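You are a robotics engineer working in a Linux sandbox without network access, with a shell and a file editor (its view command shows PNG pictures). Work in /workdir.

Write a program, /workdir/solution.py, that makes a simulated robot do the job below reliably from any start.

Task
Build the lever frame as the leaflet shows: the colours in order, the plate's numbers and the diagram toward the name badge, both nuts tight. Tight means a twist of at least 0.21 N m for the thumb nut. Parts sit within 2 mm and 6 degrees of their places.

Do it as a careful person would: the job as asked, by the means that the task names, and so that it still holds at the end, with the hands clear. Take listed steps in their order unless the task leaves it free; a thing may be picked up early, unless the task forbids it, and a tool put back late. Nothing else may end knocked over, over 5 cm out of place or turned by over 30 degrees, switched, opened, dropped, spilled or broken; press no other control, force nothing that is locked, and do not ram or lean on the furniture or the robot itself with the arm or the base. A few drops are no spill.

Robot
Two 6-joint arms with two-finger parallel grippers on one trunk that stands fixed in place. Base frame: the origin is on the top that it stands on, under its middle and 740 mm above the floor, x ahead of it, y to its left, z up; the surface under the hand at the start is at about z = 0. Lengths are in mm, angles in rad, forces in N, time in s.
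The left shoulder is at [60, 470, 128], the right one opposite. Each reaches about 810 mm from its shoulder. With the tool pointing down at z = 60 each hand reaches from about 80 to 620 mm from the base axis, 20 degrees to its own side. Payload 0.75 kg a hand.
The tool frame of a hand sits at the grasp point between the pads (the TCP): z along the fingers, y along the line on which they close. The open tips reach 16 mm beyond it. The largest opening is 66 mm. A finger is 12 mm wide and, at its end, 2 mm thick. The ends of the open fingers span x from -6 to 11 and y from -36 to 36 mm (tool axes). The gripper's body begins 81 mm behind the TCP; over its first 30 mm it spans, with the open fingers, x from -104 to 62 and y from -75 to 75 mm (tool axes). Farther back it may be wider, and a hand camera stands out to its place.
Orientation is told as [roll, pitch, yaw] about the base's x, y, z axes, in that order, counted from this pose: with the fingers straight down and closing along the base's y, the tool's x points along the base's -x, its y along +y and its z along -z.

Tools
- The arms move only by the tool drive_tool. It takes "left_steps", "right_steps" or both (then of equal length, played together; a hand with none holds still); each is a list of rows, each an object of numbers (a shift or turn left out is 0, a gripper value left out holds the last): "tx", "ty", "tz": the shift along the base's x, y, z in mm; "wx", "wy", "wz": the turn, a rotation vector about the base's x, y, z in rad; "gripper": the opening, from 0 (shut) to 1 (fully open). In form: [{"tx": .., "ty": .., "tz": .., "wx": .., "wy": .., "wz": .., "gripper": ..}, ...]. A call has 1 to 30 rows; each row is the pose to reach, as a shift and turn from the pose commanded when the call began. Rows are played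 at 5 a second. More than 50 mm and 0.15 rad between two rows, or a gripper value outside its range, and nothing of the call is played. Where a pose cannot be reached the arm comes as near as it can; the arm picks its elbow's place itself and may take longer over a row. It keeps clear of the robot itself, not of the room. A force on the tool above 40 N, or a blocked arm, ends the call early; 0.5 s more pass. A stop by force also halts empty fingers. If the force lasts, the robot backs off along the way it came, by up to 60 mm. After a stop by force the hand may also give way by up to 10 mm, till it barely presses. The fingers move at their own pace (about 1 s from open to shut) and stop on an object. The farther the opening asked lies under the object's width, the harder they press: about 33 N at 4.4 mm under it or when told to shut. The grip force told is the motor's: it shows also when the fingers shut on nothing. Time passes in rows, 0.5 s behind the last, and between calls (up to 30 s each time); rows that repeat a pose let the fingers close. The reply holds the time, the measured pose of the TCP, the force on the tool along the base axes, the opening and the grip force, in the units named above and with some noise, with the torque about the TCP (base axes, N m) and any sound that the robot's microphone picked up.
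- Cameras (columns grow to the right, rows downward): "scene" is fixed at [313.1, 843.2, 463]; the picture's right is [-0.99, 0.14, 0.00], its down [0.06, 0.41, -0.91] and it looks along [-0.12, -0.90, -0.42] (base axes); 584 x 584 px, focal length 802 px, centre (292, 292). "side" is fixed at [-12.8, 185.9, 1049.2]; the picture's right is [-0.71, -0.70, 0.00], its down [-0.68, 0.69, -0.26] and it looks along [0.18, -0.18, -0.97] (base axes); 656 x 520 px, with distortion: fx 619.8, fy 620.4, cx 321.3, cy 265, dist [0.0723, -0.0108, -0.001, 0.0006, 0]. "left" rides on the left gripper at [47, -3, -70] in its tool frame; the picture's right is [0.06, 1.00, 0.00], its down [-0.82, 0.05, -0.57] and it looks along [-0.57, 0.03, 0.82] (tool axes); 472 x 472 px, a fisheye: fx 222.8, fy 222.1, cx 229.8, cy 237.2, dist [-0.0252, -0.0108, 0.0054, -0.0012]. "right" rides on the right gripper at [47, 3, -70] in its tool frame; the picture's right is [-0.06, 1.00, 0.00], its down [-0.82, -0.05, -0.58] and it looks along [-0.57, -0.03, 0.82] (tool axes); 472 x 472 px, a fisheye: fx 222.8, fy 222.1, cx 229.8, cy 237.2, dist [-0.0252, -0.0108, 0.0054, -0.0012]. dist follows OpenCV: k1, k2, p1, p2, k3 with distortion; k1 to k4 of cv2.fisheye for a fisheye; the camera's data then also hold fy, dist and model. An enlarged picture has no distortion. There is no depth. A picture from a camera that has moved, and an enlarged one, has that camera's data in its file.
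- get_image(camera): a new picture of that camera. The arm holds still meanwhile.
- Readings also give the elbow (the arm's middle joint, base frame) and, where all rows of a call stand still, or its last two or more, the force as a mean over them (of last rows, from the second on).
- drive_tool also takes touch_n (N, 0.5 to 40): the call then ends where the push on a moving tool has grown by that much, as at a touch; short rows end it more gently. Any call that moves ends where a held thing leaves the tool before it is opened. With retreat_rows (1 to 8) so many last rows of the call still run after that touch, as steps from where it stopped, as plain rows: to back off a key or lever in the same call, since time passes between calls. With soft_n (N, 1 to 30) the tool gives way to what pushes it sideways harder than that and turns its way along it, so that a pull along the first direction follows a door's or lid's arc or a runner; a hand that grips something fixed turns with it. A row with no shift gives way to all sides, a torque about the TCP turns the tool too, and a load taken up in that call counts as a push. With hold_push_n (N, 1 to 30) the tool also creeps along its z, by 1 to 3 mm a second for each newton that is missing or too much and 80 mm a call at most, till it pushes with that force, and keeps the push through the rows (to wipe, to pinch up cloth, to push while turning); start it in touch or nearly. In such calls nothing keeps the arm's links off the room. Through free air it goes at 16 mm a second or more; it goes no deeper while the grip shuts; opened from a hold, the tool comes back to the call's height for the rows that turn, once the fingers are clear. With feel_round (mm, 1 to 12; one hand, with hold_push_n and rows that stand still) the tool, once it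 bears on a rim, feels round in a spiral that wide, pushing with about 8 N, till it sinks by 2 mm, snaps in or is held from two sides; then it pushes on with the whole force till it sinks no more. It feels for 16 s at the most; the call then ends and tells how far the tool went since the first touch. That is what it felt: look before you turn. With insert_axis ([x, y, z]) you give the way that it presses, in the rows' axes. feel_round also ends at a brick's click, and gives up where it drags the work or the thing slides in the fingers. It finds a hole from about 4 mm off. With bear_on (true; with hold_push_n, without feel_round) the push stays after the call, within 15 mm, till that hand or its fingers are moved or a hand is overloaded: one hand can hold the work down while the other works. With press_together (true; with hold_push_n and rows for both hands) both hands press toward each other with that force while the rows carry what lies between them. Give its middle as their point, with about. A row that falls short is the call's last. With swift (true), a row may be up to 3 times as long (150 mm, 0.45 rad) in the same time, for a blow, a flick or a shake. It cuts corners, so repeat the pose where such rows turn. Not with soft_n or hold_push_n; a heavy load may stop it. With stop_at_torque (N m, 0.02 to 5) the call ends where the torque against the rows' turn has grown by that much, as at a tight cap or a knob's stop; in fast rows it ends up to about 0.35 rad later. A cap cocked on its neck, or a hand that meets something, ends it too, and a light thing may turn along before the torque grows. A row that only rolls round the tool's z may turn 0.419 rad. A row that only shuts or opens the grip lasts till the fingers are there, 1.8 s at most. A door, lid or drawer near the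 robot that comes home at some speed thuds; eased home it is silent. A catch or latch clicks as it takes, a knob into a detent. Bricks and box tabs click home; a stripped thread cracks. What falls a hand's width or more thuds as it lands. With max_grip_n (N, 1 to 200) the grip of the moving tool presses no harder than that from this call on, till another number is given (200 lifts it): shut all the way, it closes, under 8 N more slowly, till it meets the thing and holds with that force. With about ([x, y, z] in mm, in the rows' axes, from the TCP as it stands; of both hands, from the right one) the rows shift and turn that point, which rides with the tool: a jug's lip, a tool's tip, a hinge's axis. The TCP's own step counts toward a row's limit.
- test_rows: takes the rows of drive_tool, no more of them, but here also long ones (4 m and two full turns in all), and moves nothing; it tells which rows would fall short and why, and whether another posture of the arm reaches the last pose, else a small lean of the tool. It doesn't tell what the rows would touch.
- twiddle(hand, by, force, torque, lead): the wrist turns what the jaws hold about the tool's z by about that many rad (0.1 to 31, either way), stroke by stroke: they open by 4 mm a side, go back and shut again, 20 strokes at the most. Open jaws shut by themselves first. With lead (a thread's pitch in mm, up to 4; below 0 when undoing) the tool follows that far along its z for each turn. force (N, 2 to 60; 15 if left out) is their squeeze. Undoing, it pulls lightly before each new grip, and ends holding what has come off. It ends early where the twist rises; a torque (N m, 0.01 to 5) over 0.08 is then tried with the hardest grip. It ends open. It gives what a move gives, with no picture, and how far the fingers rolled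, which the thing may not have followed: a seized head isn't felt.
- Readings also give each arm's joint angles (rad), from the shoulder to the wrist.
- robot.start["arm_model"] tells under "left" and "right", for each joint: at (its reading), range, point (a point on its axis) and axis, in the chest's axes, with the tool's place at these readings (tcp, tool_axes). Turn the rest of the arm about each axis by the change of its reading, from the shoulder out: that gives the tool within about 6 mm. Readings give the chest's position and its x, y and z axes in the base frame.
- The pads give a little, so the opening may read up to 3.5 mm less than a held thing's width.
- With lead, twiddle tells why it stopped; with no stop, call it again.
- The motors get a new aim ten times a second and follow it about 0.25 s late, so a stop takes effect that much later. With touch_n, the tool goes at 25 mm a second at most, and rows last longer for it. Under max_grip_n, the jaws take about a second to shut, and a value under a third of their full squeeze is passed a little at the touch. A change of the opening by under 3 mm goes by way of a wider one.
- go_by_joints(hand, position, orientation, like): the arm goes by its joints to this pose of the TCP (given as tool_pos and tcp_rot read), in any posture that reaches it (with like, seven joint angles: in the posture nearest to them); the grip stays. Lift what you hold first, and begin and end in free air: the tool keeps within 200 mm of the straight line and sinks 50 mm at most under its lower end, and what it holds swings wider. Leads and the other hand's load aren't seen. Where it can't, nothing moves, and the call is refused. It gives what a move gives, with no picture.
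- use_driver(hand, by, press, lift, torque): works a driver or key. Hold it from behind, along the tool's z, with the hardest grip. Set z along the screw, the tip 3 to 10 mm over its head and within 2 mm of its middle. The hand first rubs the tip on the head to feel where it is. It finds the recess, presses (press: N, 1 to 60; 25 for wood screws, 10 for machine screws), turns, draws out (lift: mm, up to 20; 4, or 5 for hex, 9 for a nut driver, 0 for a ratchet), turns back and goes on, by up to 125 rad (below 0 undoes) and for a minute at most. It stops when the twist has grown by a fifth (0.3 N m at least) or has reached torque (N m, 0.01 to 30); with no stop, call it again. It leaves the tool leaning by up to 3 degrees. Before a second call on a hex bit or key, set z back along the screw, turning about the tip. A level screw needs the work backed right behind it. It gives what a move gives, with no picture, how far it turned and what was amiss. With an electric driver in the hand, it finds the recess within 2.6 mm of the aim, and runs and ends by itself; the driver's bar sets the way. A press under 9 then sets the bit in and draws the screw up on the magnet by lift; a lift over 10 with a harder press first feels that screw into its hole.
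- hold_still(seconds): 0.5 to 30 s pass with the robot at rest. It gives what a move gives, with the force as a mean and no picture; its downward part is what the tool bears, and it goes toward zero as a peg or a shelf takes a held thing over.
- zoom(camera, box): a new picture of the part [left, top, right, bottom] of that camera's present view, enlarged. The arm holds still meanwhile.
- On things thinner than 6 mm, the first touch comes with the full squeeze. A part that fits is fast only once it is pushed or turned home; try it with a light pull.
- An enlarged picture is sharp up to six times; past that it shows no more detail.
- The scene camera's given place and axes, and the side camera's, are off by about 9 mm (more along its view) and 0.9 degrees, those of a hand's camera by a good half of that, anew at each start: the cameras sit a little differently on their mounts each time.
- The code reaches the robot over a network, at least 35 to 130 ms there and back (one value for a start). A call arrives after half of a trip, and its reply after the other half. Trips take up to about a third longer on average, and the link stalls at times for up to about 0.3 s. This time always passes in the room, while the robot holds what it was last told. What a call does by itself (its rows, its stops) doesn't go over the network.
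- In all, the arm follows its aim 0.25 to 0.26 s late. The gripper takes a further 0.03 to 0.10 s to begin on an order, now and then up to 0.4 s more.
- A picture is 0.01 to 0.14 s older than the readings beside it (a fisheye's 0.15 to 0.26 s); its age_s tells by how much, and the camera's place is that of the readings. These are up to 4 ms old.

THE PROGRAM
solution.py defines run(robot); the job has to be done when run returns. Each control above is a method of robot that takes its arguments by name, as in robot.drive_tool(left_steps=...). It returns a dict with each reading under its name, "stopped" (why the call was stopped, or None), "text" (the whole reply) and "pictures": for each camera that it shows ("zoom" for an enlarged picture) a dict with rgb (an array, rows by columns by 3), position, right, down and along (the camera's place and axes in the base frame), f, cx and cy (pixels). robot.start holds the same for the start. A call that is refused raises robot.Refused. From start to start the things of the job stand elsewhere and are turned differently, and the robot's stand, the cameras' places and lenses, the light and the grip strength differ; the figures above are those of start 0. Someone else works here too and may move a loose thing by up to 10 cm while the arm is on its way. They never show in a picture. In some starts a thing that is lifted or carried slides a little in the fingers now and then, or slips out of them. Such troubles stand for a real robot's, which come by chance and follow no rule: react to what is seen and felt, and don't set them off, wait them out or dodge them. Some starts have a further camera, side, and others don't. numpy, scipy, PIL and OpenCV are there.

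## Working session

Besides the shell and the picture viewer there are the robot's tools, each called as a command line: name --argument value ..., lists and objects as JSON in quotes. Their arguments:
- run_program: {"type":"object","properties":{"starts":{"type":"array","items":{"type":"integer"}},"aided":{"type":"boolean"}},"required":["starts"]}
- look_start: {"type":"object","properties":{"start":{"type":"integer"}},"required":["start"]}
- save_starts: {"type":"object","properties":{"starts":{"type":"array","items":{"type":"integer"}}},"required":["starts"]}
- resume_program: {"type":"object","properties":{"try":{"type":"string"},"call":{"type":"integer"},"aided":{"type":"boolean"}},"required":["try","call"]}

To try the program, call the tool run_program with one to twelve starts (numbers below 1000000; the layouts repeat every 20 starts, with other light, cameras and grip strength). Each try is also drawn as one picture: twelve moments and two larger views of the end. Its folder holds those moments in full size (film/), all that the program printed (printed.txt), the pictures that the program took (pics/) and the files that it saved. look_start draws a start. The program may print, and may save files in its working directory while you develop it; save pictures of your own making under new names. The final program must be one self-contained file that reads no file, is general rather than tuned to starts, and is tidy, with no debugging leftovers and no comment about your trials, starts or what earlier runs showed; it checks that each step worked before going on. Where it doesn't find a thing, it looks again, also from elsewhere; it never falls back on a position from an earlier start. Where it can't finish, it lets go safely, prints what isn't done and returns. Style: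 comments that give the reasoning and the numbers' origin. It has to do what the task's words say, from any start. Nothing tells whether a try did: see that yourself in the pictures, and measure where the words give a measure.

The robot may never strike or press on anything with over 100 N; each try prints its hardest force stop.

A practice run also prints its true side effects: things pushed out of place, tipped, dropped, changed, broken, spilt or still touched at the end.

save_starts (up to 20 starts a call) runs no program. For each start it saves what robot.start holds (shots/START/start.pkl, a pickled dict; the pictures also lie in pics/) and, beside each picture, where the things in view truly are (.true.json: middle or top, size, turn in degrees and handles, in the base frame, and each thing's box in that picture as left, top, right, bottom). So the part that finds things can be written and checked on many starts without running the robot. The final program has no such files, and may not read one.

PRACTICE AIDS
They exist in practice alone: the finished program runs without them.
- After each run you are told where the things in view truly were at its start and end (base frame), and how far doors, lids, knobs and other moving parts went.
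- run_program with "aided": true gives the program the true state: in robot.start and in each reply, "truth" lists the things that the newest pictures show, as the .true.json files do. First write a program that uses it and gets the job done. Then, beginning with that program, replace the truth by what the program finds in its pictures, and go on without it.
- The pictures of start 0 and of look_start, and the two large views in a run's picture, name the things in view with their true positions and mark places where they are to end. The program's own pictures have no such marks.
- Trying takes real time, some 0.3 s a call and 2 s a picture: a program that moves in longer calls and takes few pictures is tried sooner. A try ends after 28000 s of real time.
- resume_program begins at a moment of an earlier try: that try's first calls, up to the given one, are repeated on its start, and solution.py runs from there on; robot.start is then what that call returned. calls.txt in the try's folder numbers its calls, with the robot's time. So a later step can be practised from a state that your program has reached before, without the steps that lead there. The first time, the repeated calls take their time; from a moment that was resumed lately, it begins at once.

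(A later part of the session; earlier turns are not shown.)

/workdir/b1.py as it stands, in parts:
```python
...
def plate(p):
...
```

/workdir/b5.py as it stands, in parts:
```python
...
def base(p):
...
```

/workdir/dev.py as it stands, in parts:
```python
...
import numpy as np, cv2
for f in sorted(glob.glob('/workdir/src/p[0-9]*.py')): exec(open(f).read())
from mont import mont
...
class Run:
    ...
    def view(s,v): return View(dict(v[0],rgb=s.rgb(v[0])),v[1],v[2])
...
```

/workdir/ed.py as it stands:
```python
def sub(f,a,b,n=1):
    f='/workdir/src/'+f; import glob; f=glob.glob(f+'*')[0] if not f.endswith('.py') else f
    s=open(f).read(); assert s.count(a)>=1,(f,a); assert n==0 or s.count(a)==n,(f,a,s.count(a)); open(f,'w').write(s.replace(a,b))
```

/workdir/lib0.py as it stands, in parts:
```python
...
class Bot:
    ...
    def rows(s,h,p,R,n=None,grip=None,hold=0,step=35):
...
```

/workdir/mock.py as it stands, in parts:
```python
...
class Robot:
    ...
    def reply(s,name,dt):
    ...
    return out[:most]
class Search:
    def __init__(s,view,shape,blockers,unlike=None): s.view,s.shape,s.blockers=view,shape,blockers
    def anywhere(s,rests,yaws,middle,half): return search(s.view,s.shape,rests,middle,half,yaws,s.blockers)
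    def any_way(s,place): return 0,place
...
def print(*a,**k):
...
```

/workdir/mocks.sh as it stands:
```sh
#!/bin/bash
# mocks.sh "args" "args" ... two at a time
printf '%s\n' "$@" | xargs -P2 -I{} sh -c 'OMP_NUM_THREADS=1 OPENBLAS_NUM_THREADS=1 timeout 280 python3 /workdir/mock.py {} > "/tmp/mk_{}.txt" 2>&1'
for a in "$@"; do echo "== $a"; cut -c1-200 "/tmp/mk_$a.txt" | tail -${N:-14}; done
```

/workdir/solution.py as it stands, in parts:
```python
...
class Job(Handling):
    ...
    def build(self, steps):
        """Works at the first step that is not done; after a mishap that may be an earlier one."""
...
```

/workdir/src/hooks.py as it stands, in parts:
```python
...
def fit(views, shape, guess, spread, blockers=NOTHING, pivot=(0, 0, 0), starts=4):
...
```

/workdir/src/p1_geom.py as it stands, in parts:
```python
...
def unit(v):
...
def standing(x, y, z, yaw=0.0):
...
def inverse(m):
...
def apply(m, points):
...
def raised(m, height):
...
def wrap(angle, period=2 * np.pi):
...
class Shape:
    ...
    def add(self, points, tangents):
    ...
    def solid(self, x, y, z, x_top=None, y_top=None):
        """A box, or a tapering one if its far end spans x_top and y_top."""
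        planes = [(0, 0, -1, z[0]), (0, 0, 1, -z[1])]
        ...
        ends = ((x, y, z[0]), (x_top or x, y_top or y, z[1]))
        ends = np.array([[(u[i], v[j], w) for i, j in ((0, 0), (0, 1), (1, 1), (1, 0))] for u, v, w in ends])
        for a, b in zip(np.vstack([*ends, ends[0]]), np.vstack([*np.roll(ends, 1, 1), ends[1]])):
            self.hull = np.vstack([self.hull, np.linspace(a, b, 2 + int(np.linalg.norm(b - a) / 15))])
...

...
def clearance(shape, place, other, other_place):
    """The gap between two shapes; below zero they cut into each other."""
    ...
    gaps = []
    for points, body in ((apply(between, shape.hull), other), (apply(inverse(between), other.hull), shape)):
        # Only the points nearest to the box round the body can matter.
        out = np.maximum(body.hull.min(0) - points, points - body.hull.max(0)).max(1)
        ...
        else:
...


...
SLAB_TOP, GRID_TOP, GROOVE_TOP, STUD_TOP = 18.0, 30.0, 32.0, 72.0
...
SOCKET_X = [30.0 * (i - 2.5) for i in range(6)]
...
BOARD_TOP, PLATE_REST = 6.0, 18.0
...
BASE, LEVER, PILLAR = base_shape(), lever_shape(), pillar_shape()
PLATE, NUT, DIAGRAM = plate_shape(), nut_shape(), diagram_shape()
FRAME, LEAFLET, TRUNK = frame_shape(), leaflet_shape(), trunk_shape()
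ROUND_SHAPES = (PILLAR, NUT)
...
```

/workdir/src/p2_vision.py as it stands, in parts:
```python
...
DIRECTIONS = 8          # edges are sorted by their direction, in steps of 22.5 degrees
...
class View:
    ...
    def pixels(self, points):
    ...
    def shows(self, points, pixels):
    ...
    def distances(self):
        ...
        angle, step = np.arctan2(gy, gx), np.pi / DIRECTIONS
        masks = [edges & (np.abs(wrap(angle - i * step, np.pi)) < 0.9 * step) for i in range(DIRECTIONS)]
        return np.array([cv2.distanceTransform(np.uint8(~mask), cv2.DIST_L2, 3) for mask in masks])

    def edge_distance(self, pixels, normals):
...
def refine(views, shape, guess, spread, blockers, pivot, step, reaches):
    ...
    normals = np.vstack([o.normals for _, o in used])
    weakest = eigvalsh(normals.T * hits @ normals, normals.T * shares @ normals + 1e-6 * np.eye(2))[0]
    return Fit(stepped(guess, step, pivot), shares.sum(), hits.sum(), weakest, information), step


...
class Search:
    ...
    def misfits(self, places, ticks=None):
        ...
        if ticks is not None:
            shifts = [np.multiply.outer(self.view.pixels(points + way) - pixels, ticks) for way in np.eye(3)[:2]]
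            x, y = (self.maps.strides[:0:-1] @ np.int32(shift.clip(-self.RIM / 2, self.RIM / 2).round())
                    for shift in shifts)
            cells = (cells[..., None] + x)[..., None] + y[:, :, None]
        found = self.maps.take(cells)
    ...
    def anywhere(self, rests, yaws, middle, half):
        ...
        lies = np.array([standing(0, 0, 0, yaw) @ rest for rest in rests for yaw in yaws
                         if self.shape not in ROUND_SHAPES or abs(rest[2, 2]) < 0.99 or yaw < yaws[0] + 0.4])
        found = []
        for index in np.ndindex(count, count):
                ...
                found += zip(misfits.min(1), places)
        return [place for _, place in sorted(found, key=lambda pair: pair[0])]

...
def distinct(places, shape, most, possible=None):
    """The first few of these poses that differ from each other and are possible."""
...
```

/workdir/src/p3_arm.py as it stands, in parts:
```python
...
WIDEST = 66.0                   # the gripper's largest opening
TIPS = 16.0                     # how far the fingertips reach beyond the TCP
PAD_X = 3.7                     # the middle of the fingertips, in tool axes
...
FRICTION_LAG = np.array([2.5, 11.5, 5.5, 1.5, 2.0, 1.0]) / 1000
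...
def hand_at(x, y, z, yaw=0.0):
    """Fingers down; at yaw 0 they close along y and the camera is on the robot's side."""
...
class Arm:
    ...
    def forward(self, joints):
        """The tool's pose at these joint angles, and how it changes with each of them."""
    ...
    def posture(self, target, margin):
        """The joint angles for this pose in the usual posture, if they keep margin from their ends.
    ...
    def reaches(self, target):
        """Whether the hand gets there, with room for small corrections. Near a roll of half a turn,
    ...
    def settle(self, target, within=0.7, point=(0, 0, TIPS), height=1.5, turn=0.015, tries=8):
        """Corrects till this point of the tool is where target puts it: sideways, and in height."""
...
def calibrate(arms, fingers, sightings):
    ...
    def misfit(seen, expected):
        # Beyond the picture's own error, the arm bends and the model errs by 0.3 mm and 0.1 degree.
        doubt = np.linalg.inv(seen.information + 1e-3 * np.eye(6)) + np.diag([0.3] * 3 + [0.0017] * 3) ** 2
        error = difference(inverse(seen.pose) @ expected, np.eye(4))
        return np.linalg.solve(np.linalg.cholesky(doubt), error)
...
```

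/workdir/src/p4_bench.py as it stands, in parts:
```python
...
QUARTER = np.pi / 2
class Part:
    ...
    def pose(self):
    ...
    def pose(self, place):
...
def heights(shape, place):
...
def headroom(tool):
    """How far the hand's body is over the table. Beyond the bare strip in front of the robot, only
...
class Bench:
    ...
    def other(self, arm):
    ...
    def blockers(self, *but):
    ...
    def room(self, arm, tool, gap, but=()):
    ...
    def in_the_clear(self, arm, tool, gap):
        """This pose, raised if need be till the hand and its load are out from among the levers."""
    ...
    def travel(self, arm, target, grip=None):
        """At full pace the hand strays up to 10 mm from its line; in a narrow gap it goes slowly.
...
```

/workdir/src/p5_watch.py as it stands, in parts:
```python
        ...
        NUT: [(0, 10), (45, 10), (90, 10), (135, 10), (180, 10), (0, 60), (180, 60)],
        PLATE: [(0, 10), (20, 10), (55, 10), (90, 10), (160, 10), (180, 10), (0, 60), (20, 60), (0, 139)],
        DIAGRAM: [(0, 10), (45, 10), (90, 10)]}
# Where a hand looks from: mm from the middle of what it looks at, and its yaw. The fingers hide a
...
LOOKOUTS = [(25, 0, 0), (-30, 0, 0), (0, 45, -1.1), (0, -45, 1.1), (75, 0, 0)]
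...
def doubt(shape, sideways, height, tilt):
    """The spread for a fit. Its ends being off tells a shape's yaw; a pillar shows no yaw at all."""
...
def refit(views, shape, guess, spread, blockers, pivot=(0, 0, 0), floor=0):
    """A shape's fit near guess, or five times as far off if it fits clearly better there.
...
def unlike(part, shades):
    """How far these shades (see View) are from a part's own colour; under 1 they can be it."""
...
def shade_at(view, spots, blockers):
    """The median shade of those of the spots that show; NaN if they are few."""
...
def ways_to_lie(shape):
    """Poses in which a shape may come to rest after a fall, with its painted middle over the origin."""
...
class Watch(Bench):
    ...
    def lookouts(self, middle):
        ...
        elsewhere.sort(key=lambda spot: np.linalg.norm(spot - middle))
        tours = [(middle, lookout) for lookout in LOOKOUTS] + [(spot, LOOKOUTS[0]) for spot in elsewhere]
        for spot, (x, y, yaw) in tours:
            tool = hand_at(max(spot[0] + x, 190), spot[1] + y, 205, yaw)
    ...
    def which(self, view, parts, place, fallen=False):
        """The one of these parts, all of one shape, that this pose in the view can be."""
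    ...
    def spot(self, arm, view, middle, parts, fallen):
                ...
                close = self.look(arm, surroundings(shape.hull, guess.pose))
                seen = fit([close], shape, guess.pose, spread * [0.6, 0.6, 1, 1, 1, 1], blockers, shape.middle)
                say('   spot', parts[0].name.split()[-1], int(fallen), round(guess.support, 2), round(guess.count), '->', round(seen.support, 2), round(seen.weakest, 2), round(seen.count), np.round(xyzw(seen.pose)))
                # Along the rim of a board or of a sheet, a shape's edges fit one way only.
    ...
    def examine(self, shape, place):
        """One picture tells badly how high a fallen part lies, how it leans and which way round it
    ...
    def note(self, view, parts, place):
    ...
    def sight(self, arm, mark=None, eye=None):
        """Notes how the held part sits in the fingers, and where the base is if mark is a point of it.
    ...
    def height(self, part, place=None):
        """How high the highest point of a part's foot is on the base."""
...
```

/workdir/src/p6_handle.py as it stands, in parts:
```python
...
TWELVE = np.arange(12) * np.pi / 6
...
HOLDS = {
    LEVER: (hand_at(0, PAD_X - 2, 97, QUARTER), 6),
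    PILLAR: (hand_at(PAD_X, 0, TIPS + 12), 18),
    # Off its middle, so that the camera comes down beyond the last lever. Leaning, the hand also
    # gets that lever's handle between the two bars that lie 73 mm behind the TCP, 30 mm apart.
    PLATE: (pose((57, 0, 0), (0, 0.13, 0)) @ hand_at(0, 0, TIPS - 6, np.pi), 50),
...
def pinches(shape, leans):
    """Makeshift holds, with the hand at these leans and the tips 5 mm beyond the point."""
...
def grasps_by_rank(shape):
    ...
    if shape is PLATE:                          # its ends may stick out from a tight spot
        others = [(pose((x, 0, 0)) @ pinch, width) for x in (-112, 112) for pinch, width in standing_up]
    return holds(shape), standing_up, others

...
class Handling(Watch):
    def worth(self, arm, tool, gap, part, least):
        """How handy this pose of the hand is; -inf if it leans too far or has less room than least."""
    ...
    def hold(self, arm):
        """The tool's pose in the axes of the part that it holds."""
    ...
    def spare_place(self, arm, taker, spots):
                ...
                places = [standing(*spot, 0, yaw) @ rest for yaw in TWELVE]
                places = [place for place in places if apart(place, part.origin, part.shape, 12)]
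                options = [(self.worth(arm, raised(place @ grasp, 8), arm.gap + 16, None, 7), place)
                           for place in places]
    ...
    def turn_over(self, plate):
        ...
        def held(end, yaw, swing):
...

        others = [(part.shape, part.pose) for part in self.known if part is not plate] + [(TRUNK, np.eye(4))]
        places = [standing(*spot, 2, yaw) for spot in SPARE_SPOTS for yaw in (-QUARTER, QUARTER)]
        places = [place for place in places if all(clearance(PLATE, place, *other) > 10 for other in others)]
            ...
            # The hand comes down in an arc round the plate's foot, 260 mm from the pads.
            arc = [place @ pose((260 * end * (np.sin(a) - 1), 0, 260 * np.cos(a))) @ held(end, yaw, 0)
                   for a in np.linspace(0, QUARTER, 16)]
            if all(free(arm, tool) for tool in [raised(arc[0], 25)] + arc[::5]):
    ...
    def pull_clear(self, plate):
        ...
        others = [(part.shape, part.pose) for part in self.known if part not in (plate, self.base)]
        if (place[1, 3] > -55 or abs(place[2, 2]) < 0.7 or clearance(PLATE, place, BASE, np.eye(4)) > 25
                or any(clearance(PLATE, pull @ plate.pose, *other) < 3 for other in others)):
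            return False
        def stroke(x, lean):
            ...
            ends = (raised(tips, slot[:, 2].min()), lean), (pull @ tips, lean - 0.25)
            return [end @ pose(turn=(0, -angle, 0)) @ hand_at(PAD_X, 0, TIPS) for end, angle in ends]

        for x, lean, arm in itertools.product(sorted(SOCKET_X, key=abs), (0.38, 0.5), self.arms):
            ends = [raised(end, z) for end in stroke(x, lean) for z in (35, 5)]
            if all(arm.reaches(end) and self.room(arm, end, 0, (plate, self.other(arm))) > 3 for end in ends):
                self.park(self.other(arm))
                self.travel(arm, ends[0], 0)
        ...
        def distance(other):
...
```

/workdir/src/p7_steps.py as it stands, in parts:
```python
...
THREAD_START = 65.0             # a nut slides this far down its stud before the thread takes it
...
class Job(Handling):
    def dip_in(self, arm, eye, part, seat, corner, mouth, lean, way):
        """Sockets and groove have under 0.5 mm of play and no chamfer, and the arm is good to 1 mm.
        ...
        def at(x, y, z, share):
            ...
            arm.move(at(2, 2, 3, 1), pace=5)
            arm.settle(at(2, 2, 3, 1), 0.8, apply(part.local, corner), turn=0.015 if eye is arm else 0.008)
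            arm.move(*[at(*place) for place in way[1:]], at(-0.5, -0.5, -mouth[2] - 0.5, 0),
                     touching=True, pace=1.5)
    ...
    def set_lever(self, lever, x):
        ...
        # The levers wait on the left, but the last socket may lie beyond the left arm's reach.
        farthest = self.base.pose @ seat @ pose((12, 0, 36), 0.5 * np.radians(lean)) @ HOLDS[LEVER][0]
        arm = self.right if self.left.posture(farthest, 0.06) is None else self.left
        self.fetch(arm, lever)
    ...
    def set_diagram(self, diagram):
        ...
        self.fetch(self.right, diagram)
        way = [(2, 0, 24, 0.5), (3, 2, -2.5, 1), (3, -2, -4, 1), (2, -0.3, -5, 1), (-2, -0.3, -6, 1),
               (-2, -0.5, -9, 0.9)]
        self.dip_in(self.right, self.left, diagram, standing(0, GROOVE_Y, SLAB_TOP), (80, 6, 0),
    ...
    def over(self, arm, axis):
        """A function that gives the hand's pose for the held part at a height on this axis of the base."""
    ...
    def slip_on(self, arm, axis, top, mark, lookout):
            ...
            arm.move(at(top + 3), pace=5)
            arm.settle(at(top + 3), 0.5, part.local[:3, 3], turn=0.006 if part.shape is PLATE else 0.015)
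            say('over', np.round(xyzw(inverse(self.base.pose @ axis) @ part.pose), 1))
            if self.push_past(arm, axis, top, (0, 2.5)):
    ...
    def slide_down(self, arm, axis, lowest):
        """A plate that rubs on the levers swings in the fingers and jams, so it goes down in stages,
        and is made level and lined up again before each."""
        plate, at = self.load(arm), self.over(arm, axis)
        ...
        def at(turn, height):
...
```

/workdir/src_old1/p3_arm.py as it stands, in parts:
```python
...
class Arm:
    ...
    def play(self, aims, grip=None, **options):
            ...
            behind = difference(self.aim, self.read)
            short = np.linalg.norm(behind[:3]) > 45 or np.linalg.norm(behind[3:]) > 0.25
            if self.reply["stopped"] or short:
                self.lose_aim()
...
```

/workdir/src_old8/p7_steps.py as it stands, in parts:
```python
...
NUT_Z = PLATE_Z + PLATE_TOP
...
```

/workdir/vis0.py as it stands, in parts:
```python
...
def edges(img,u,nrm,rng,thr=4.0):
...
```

```bash
cd /workdir; rm -rf /tmp/src_prewrap; cp -r src /tmp/src_prewrap; cat > e.py <<'EOF'
import glob
R = {}
def r(f, n, text, upto=None): R.setdefault(f, []).append((n, upto or n, text))
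r('p1',114,'''        """Spots that show its colour. They lie inside, so as to stay on it if its pose is off."""''')
r('p1',156,'''        ends = np.array([[(u[i], v[j], w) for i, j in ((0, 0), (0, 1), (1, 1), (1, 0))]
                         for u, v, w in ends])''')
r('p1',158,'''            count = 2 + int(np.linalg.norm(b - a) / 15)
            self.hull = np.vstack([self.hull, np.linspace(a, b, count)])''')
r('p1',195,'''            distance = max(np.hypot(eye[0] - x, eye[1] - y), 1e-6)
            cosine = (radii[0] + taper * (eye[2] - z[0])) / distance''')
r('p1',199,'''                low, high = np.c_[np.outer(radii, (np.cos(a), np.sin(a))) + (x, y), z]''')
r('p1',206,'''    """Which points lie behind a solid. Solids shrink by 0.15 mm, not to hide their own edges."""''')
r('p1',221,'''    for points, body in ((apply(between, shape.hull), other),
                         (apply(inverse(between), other.hull), shape)):''')
r('p1',283,'''    """Block, stem and round handle; a tag in front and the catch behind tell its way round."""''')
r('p1',296,'''    block = [(x, y, z) for x in (-5, 0, 5) for y in np.linspace(-17, 17, 6) for z in (17, 29)]
    s.core = np.array(block + [(0, -2, z) for z in range(40, 86, 5)])   # the handle is not painted''',297)
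r('p1',319,'''    between_slots = (-105, -60, -30, 0, 30, 60, 105)
    s.core = np.array([(x, y, 2.5) for x in between_slots for y in (-7, 2, 11, 19)])''')
r('p1',362,'''    """The robot's column and its arms' feet. It keeps its hands off them, but not their loads."""''')
r('p2',11,'''    """OpenCV's fisheye model: how many focal lengths from the middle a ray at this angle shows."""''')
r('p2',39,'''        table = np.median(self.image[(light >= low) & (light <= high)], 0)
        return np.log(self.image / table + 0.06)''')
r('p2',56,'''        """The pixels of a whole view that are outside the lens, or on solids above height."""''')
r('p2',58,'''        out = np.stack(np.meshgrid(ticks, ticks), 2).reshape(-1, 2)
        out = out - (self.lens["cx"], self.lens["cy"])''')
r('p2',78,'''        masks = [edges & (np.abs(wrap(angle - i * step, np.pi)) < 0.9 * step)
                 for i in range(DIRECTIONS)]''')
r('p2',129,'''        shifts = np.einsum("nij,kj->kni", self.motion[some], steps, optimize=True)
        far = np.minimum(view.edge_distance(self.pixels[some] + shifts, self.normals[some]), cap)
        return far / cap @ self.weights[some] / self.weights[some].sum()''',131)
r('p2',178,'''    weakest = eigvalsh(normals.T * hits @ normals,
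                       normals.T * shares @ normals + 1e-6 * np.eye(2))[0]''')
r('p2',202,'''        nudges = chance.normal(size=(750, 6)) * spread * scale
        steps = np.vstack([best, np.repeat(best, 25, 0) + nudges])''')
r('p2',218,'''        parallel = abs(unit(a[1] - a[0]) @ unit(b[1] - b[0])) >= 0.95
        return np.abs(a.mean(0) - b.mean(0)).max() > by or not parallel''')
r('p2',257,'''        at = np.int32(pixels.clip(0, self.view.size - 1) + self.RIM + 0.5)
        return at @ self.maps.strides[:0:-1]''')
r('p2',270,'''        angles = np.arctan2(along[..., 0], -along[..., 1])
        sort[:, :64] = np.round(angles / np.pi * DIRECTIONS) % DIRECTIONS''')
r('p2',273,'''            shifts = [np.multiply.outer(self.view.pixels(points + way) - pixels, ticks)
                      for way in np.eye(3)[:2]]
            shifts = [np.int32(shift.clip(-self.RIM / 2, self.RIM / 2).round()) for shift in shifts]
            x, y = (self.maps.strides[:0:-1] @ shift for shift in shifts)''',275)
r('p2',278,'''        of_edges, of_colour = found[:, :64].sum(1, np.uint16), found[:, 64:].sum(1, np.uint16)
        return of_edges / 64 + of_colour / len(self.core)''')
r('p2',283,'''        rests: how the shape lies on the spot, and how high, before it is turned by each yaw."""''')
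r('p2',289,'''                         if self.shape not in ROUND_SHAPES or abs(rest[2, 2]) < 0.99
                         or yaw < yaws[0] + 0.4])''')
r('p3',17,'''# The shoulder's lag, and its droop under the arm's weight, grow with the reach: here for 400 mm.''')
r('p3',82,'''        # The pose last commanded: at first the hand is told to point down, and sags from that.''')
r('p3',163,'''        wrist = apply(self.forward(joints)[0], (0, 0, -110))
        reach = np.linalg.norm((wrist - self.points[1])[:2]) / 400''')
r('p3',168,'''        """Sets the fingers' opening, then sends the aims; a long step takes several rows."""''')
r('p3',172,'''        path = path[grip is None:]              # a first row at rest waits for the fingers''')
r('p3',183,'''            short = np.linalg.norm(behind[:3]) > 45 or np.linalg.norm(behind[3:]) > 0.25
            if reply["stopped"] or short:''')
r('p3',222,'''            self.drag = (self.drag + 0.4 * missed * self.heading).clip(-FRICTION_LAG, FRICTION_LAG)''')
r('p3',240,'''                # shoulder, which jumps too, is left alone if the others keep the height.''')
r('p3',301,'''        doubt = np.linalg.inv(seen.information + 1e-3 * np.eye(6))
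        doubt += np.diag([0.3] * 3 + [0.0017] * 3) ** 2''')
r('p4',47,'''        self.known = []                         # the parts that were seen, and not missed since''')
r('p4',83,'''        """The corners of the shortest way there that keeps margin off all things, or None."""''')
r('p5',17,'''        PLATE: [(0, 10), (20, 10), (55, 10), (90, 10), (160, 10), (180, 10), (0, 60), (20, 60),
                (0, 139)],''')
r('p5',31,'''    A picture tells the distance worst, so the shape gets to z along the line of sight."""''')
r('p5',53,'''    """The spread for a fit. A shape's yaw shows in its ends being off; a pillar shows none."""''')
r('p5',99,'''            spots = apply(place, np.linspace((-90, y, z), (90, y, z)))
            _, green, blue = shade_at(view, spots, solids)''')
r('p5',108,'''    """Poses in which a fallen shape may come to rest, with its painted middle over the origin."""''')
r('p5',148,'''            # The sockets look alike, so the best fit may be off by some of them.
            guesses = [best.pose @ pose((x, 0, 0)) for x in range(-60, 61, 30)]''')
r('p5',192,'''        tours = [(middle, lookout) for lookout in LOOKOUTS]
        tours += [(spot, LOOKOUTS[0]) for spot in elsewhere]''')
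r('p5',205,'''        on_base = np.abs(apply(inverse(self.base.pose) @ place, shape.hull)) < BASE.hull.max(0)
        if heights(shape, place).min() > PLATE_REST + 8 and not on_base[:, :2].all(1).any():''',206)
r('p5',225,'''            colours = np.min([unlike(part, view.shades) for part in parts], 0)
            search, yaws = Search(view, shape, blockers, colours), np.arange(0, 360, step)
            places = search.anywhere(ways_to_lie(shape), np.radians(yaws), middle, 175)
            places = distinct(places, shape, 30) + [part.pose for part in parts]
            places = in_order(map(search.any_way, places))
        else:                                   # on the boards, all parts face the robot
            rests = [standing(0, 0, PLATE_REST if shape is PLATE else BOARD_TOP)]
            yaws = np.arange(-130, -49, step)
            places = Search(view, shape, blockers).anywhere(rests, np.radians(yaws), middle, 175)
        return distinct(places, shape, 8 + 2 * len(parts),
                        lambda place: self.which(view, parts, place, fallen))''',232)
r('p5',248,'''                seen = fit([close], shape, guess.pose, spread * [0.6, 0.6, 1, 1, 1, 1], blockers,
                           shape.middle)''')
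r('p5',257,'''        is; four from different sides tell it well. Returns its pose, if they show it."""''')
r('p5',262,'''        turned = standing(0, 0, 0, np.pi)
        if shape is NUT:
            turned = pose((0, 0, 2 * pivot[2]), (np.pi, 0, 0))''')
r('p5',266,'''            each = [fit([view], shape, joint, doubt(shape, 0.6, 0.6, 0.004), blockers, pivot, 1)''')
r('p5',290,'''            shapes = (DIAGRAM, PLATE, LEVER, PILLAR, NUT)
            for fallen, shape in itertools.product((False, True), shapes):''')
r('p5',300,'''                if self.which(view, alike, place):
                    place = self.examine(alike[0].shape, place)
                    if place is not None:
                        self.note(view, alike, place)''',302)
r('p5',346,'''            others = self.blockers(self.base, self.plate)
            guess = refit(views, FRAME, guess, spread, others, pivot).pose''')
r('p5',358,'''        """Notes how the held part sits in the fingers and, given a point of it, where the base is.''')
r('p5',362,'''        # The part can slide on the pads and swing about the line between them, but little else.''')
r('p5',389,'''        place = part.pose if place is None else place
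        return apply(inverse(self.base.pose) @ place, foot)[:, 2].max()''')
r('p5',392,'''        """Looks whether a part that was let go sits at seat. Returns how much higher it is."""''')
r('p5',415,'''        """A blow can shift the base and, till the plate holds them, tip the levers over."""''')
r('p5',422,'''                spread = doubt(LEVER, 1.5, 1.5, 0.01)
                seen = fit([close], LEVER, lever.pose, spread, self.blockers(lever))''')
r('p6',36,'''    yaws = TWELVE if shape in ROUND_SHAPES else [0]
    return [(standing(0, 0, 0, yaw) @ tool, width) for yaw in yaws]''')
r('p6',54,'''    standing_up = pinches(shape, (0.1, -0.1, 0.35, -0.35, 0.8, -0.8, 0.92, -0.92))
    standing_up = [pinch for pinch in standing_up if headroom(pose((-200, 0, 0)) @ pinch[0]) > 2]''',55)
r('p6',58,'''        others = [(pose((x, 0, 0)) @ pinch, width)
                  for x in (-112, 112) for pinch, width in standing_up]''')
r('p6',71,'''        """How handy this pose of the hand is; -inf if it leans too far or lacks the least room."""''')
r('p6',83,'''        if part.shape is PLATE:                 # but a finger that is held up misses its thin edge''')
r('p6',92,'''                    worth = self.worth(arm, tool, opening, part, room)
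                    options.append((worth, tool, width, opening))''')
r('p6',99,'''        """Picks a part up by the best grasp, with this hand if it can, and returns which did."""''')
r('p6',120,'''        above = self.in_the_clear(arm, raised(part.pose @ grasp, over + 18), opening)
        self.travel(arm, above, opening)''')
r('p6',158,'''        """Where to put the held part, upright if it can be, so that taker gets a better hold."""''')
r('p6',165,'''            if part.shape in ROUND_SHAPES and abs(rest[2, 2]) < 0.5:    # any side of it will do
                sides = [rest @ standing(0, 0, 0, yaw) for yaw in TWELVE]
                rest = min(sides, key=lambda side: (side @ grasp)[2, 2])''',166)
r('p6',184,'''        """With no taker the part is only to be got rid of, and goes down by touch alone."""''')
r('p6',211,'''            pads = standing(124 * end, 0, 2, yaw)
            return pads @ pose(turn=(0, swing, 0)) @ hand_at(PAD_X, 0, TIPS - 2)''')
r('p6',216,'''        others = [(part.shape, part.pose) for part in self.known if part is not plate]
        others.append((TRUNK, np.eye(4)))''')
r('p6',218,'''        places = [place for place in places
                  if all(clearance(PLATE, place, *other) > 10 for other in others)]''')
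r('p6',221,'''            arc = [place @ pose((260 * end * (np.sin(a) - 1), 0, 260 * np.cos(a)))
                   @ held(end, yaw, 0) for a in np.linspace(0, QUARTER, 16)]''',222)
r('p6',244,'''        """Within 25 mm of the base, the levers keep the open hand from the plate. So the fingers
        shut, lean back, dip into a slot, and drag it toward the robot. Returns whether they did."""''',245)
r('p6',248,'''        if (place[1, 3] > -55 or abs(place[2, 2]) < 0.7
                or clearance(PLATE, place, BASE, np.eye(4)) > 25''')
r('p6',253,'''            """Its two ends. The hand stands up as it goes, to keep off the robot's column."""''')
r('p6',257,'''            return [end @ pose(turn=(0, -angle, 0)) @ hand_at(PAD_X, 0, TIPS)
                    for end, angle in ends]''')
r('p6',261,'''            if all(arm.reaches(end) and self.room(arm, end, 0, (plate, self.other(arm))) > 3
                   for end in ends):''')
r('p6',281,'''        loose = [other for other in self.known if not (other.carrier or other in (part, self.base))]
        return sorted((other for other in loose if distance(other) < within), key=distance)''',282)
r('p6',285,'''        """The hand is 160 mm wide, so to get at a part among others it puts the nearest aside."""''')
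r('p7',17,'''        """Sockets and groove have under 0.5 mm of play and no chamfer; the arm is good to 1 mm. So
        the part leans, dips its lowest corner in, slides it into the mouth's corner, and stands up.

        way: the corner's places, in mm inward of and above the mouth's, and the lean's share."""''',20)
r('p7',24,'''            shift = np.add(mouth, [x * inward[0], y * inward[1], z])
            dipped = pose(shift, share * np.radians(lean))''')
r('p7',29,'''            in_front = pose((-60, -85, 225), (0.7, 0, 0)) @ hand_at(0, 0, 0, QUARTER)
            self.travel(eye, self.base.pose @ in_front, WIDEST)''')
r('p7',35,'''            arm.settle(at(2, 2, 3, 1), 0.8, apply(part.local, corner),
                       turn=0.015 if eye is arm else 0.008)''')
r('p7',49,'''        farthest = self.base.pose @ seat @ pose((12, 0, 36), 0.5 * np.radians(lean))
        arm = self.right if self.left.posture(farthest @ HOLDS[LEVER][0], 0.06) is None else self.left''',50)
r('p7',54,'''        mouth = (-9.3, -22.3, GRID_TOP - SLAB_TOP)
        self.dip_in(arm, arm, lever, seat, (-9, -22, 0), mouth, lean, way)''')
r('p7',60,'''        way = [(2, 0, 24, 0.5), (3, 2, -2.5, 1), (3, -2, -4, 1), (2, -0.3, -5, 1),
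               (-2, -0.3, -6, 1), (-2, -0.5, -9, 0.9)]''',61)
r('p7',66,'''        """The hand's pose as a function of the held part's height on this axis of the base."""''')
r('p7',92,'''            arm.settle(at(top + 3), 0.5, part.local[:3, 3],
                       turn=0.006 if part.shape is PLATE else 0.015)''')
r('p7',125,'''        """A plate that rubs on the levers swings in the fingers and jams, so it goes down in
        stages, and is made level and lined up again before each."""''',126)
r('p7',173,'''        x, y, z = (inverse(self.base.pose @ stud) @ nut.pose)[:3, 3]
        if nut.carrier in self.arms or np.hypot(x, y) > 5 or z > STUD_TOP - 3:''')
r('p7',172,None)
r('p7',178,'''            z = np.clip(z, NUT_Z, THREAD_START)''')
r('p7',188,'''        With a pitch of 1.25 mm it takes some 40 strokes; after every ten the hand aims anew."""''')
r('p7',190,'''            tips = self.base.pose @ stud @ standing(0, 0, height, turn)
            return tips @ hand_at(PAD_X - 0.5, 0, TIPS)''')
r('p7',207,'''            """One stroke with the hardest grip, in steps that add 0.07 N m to a seated nut."""''')
r('p7',238,'''        self.known = [self.base]                # an earlier try may have mistaken a part''')
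r('p7',243,'''        """The leaflet's steps in their order: each one's name, method, part and place."""
        steps = [(f"the {lever.name}", self.set_lever, lever, x)
                 for lever, x in zip(self.levers, SOCKET_X)]''',244)
r('p7',248,'''        steps += [(f"the {name} pillar", self.set_pillar, pillar, side)
                  for pillar, (name, side) in zip(self.pillars, sides)]''')
r('p7',250,'''        steps += [(f"the {name} nut", self.set_nut, nut, side)
                  for nut, (name, side) in zip(self.nuts, sides)]''')
for f, edits in R.items():
    p = glob.glob(f'/workdir/src/{f}_*.py')[0]; L = open(p).read().split('\n')
    for a, b, text in sorted(edits, key=lambda e: -e[0]):
        L[a-1:b] = [] if text is None else text.split('\n')
    open(p, 'w').write('\n'.join(L))
from ed import sub
sub('p2', '''class Search:''', '''def in_order(pairs):
    """The things of these (misfit, thing) pairs, the best first."""
    return [thing for _, thing in sorted(pairs, key=lambda pair: pair[0])]


class Search:''')
sub('p2', '''        return [place for _, place in sorted(found, key=lambda pair: pair[0])]''', '''        return in_order(found)''')
sub('p7', '''        arm = self.right if self.left.posture(farthest @ HOLDS[LEVER][0], 0.06) is None else self.left''', '''        too_far = self.left.posture(farthest @ HOLDS[LEVER][0], 0.06) is None
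        arm = self.right if too_far else self.left''')
EOF
python3 e.py; for f in src/p[0-9]*.py; do awk -v f=$(basename $f | cut -c1-2) 'length($0)>100 && $0 !~ /^ *say\(/ {print f":"NR":"$0}' $f; done; diff -U1 /tmp/src_prewrap/p7_steps.py src/p7_steps.py | grep -v "^@@" | sed -n 60,140p
```

```text
         arm, stud = self.stud(side)
-        place = inverse(self.base.pose @ stud) @ nut.pose
-        if nut.carrier in self.arms or np.linalg.norm(place[:2, 3]) > 5 or place[2, 3] > STUD_TOP - 3:
+        x, y, z = (inverse(self.base.pose @ stud) @ nut.pose)[:3, 3]
+        if nut.carrier in self.arms or np.hypot(x, y) > 5 or z > STUD_TOP - 3:
             self.put_on_stud(nut, side)
         else:                                   # its thread may have taken, so it is not pulled off
-            z = np.clip(place[2, 3], NUT_Z, THREAD_START)
+            z = np.clip(z, NUT_Z, THREAD_START)
             self.park(self.other(arm))
 
-        With a pitch of 1.25 mm it takes some 40 strokes; after every ten the hand takes aim anew."""
+        With a pitch of 1.25 mm it takes some 40 strokes; after every ten the hand aims anew."""
         def at(turn, height):
-            return self.base.pose @ stud @ standing(0, 0, height, turn) @ hand_at(PAD_X - 0.5, 0, TIPS)
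+            tips = self.base.pose @ stud @ standing(0, 0, height, turn)
+            return tips @ hand_at(PAD_X - 0.5, 0, TIPS)
 
         def pull_tight(tips):
-            """One stroke with the hardest grip, in steps that add 0.07 N m once the nut is seated."""
+            """One stroke with the hardest grip, in steps that add 0.07 N m to a seated nut."""
             for turn in np.arange(STROKE, -STROKE, -0.05):
             self.survey()
-        self.known = [self.base]                # on a second try, one part may have passed for another
+        self.known = [self.base]                # an earlier try may have mistaken a part
         self.find(self.levers)
     def steps(self):
-        """What the leaflet shows, in its order: each step's name, its method, the part and its place."""
-        steps = [(f"the {lever.name}", self.set_lever, lever, x) for lever, x in zip(self.levers, SOCKET_X)]
+        """The leaflet's steps in their order: each one's name, method, part and place."""
+        steps = [(f"the {lever.name}", self.set_lever, lever, x)
+                 for lever, x in zip(self.levers, SOCKET_X)]
         sides = (("left", -1), ("right", 1))
             parts.sort(key=lambda part: -part.pose[1, 3])
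-        steps += [(f"the {name} pillar", self.set_pillar, p, side) for p, (name, side) in zip(self.pillars, sides)]
+        steps += [(f"the {name} pillar", self.set_pillar, pillar, side)
+                  for pillar, (name, side) in zip(self.pillars, sides)]
         steps += [("the plate", self.set_plate, self.plate)]
-        steps += [(f"the {name} nut", self.set_nut, n, side) for n, (name, side) in zip(self.nuts, sides)]
+        steps += [(f"the {name} nut", self.set_nut, nut, side)
+                  for nut, (name, side) in zip(self.nuts, sides)]
         return steps + [("the diagram", self.set_diagram, self.diagram)]
```

```bash
cd /workdir; cat > build.py <<'E'
"""python3 build.py            -> final solution.py (say lines stripped)
   python3 build.py X [ckpt]   -> dev build with hooks + src/dev_X.py (ckpt: a pickle to embed as CKPT)"""
import sys,glob,base64,zlib,re
parts=[open(f).read() for f in sorted(glob.glob('/workdir/src/p[0-9]*.py'))]
if len(sys.argv)>1:
    parts.append(open('/workdir/src/hooks.py').read())
    if len(sys.argv)>2: parts.append('CKPTS=%r\n'%[base64.b64encode(zlib.compress(open(f,'rb').read())) for f in sys.argv[2:]])
    parts.append(open(f'/workdir/src/dev_{sys.argv[1]}.py').read())
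src='\n'.join(parts)
if len(sys.argv)==1:
    src=re.sub(r'(?m)^ *say\(.*\n','',src)
    assert not re.search(r'\b(say|xyzw|report)\(',src)
compile(src,'solution.py','exec'); open('/workdir/solution.py','w').write(src); print(len(src.splitlines()),'lines')
E
python3 build.py; cat > lint.py <<'E'
import ast,sys,builtins,collections
src=open('solution.py').read(); t=ast.parse(src)
names=collections.Counter(n.id for n in ast.walk(t) if isinstance(n,ast.Name) and isinstance(n.ctx,ast.Load))
attrs=collections.Counter(n.attr for n in ast.walk(t) if isinstance(n,ast.Attribute) and isinstance(n.ctx,ast.Load))
defined=set(dir(builtins))
for n in ast.walk(t):
    if isinstance(n,(ast.FunctionDef,ast.ClassDef)):
        defined.add(n.name)
        if not names[n.name] and not attrs[n.name] and not n.name.startswith('__'): print('unused def',n.name)
    if isinstance(n,ast.Name) and isinstance(n.ctx,ast.Store):
        defined.add(n.id)
        if not names[n.id] and n.id!='_': print('unused name',n.id,n.lineno)
    if isinstance(n,ast.Attribute) and isinstance(n.ctx,ast.Store) and not attrs[n.attr]: print('unused attr',n.attr)
    if isinstance(n,ast.arg): defined.add(n.arg)
    if isinstance(n,ast.alias): defined.add(n.asname or n.name)
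    if isinstance(n,ast.ExceptHandler) and n.name: defined.add(n.name)
    if isinstance(n,ast.FunctionDef):
        loads={m.id for m in ast.walk(n) if isinstance(m,ast.Name) and isinstance(m.ctx,ast.Load)}
        for m in ast.walk(n):
            if isinstance(m,ast.Name) and isinstance(m.ctx,ast.Store) and m.id not in loads and m.id!='_': print('unused local',n.name,m.id)
        for a in n.args.args:
            if a.arg not in loads and a.arg!='self': print('unused arg',n.name,a.arg)
print('undefined',[n for n in names if n not in defined]); print('longest',max(map(len,src.splitlines())))
E
python3 lint.py; cat > ta.py <<'E'
from dev import *
r=Run('038_start52'); worst=0
for f in r.fits[::9]:
    g=fit([r.view(v) for v in f['views']],r.shape(f),f['guess'],f['spread'],f['blockers'],f['pivot'],f['starts'])
    worst=max(worst,np.abs(g.pose-f['pose']).max(),abs(g.support-f['support']))
print(len(r.fits[::9]),'fits, worst',worst)
E
python3 ta.py; N=4 ./mocks.sh "0 1" "3 2 0.1"
```

```text
2313 lines
unused def run
unused name RIM 662
undefined []
longest 100
51 fits, worst 0
== 0 1
Not done: the left nut, the right nut, the diagram
start 0 seed 1 sim 446 cpu 50 {15: 52, 16: 1} 
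 bumps {('left', 'hand', 'red signal lever'): (320, np.float64(-2.7)), ('left', 'hand', 'blue signal lever'): (322, np.float64(-3.4))}
 ends [array([289.5, 310.4, 223.9]), array([ 291.1, -310.6,  225.6])] OFF: ['track diagram', 'thumb nut', 'thumb nut']
== 3 2 0.1
Not done: the brown lever, the white lever, the left pillar, the right pillar, the plate, the left nut, the right nut, the diagram
start 3 seed 2 sim 586 cpu 60 {15: 119, 6: 1} 
 bumps {}
 ends [array([290.1, 309.3, 223.9]), array([ 290. , -309. ,  225.6])] OFF: ['brown signal lever', 'white signal lever', 'slotted plate', 'spacer pillar', 'spacer pillar', 'track diagram', 'thumb nut',
```

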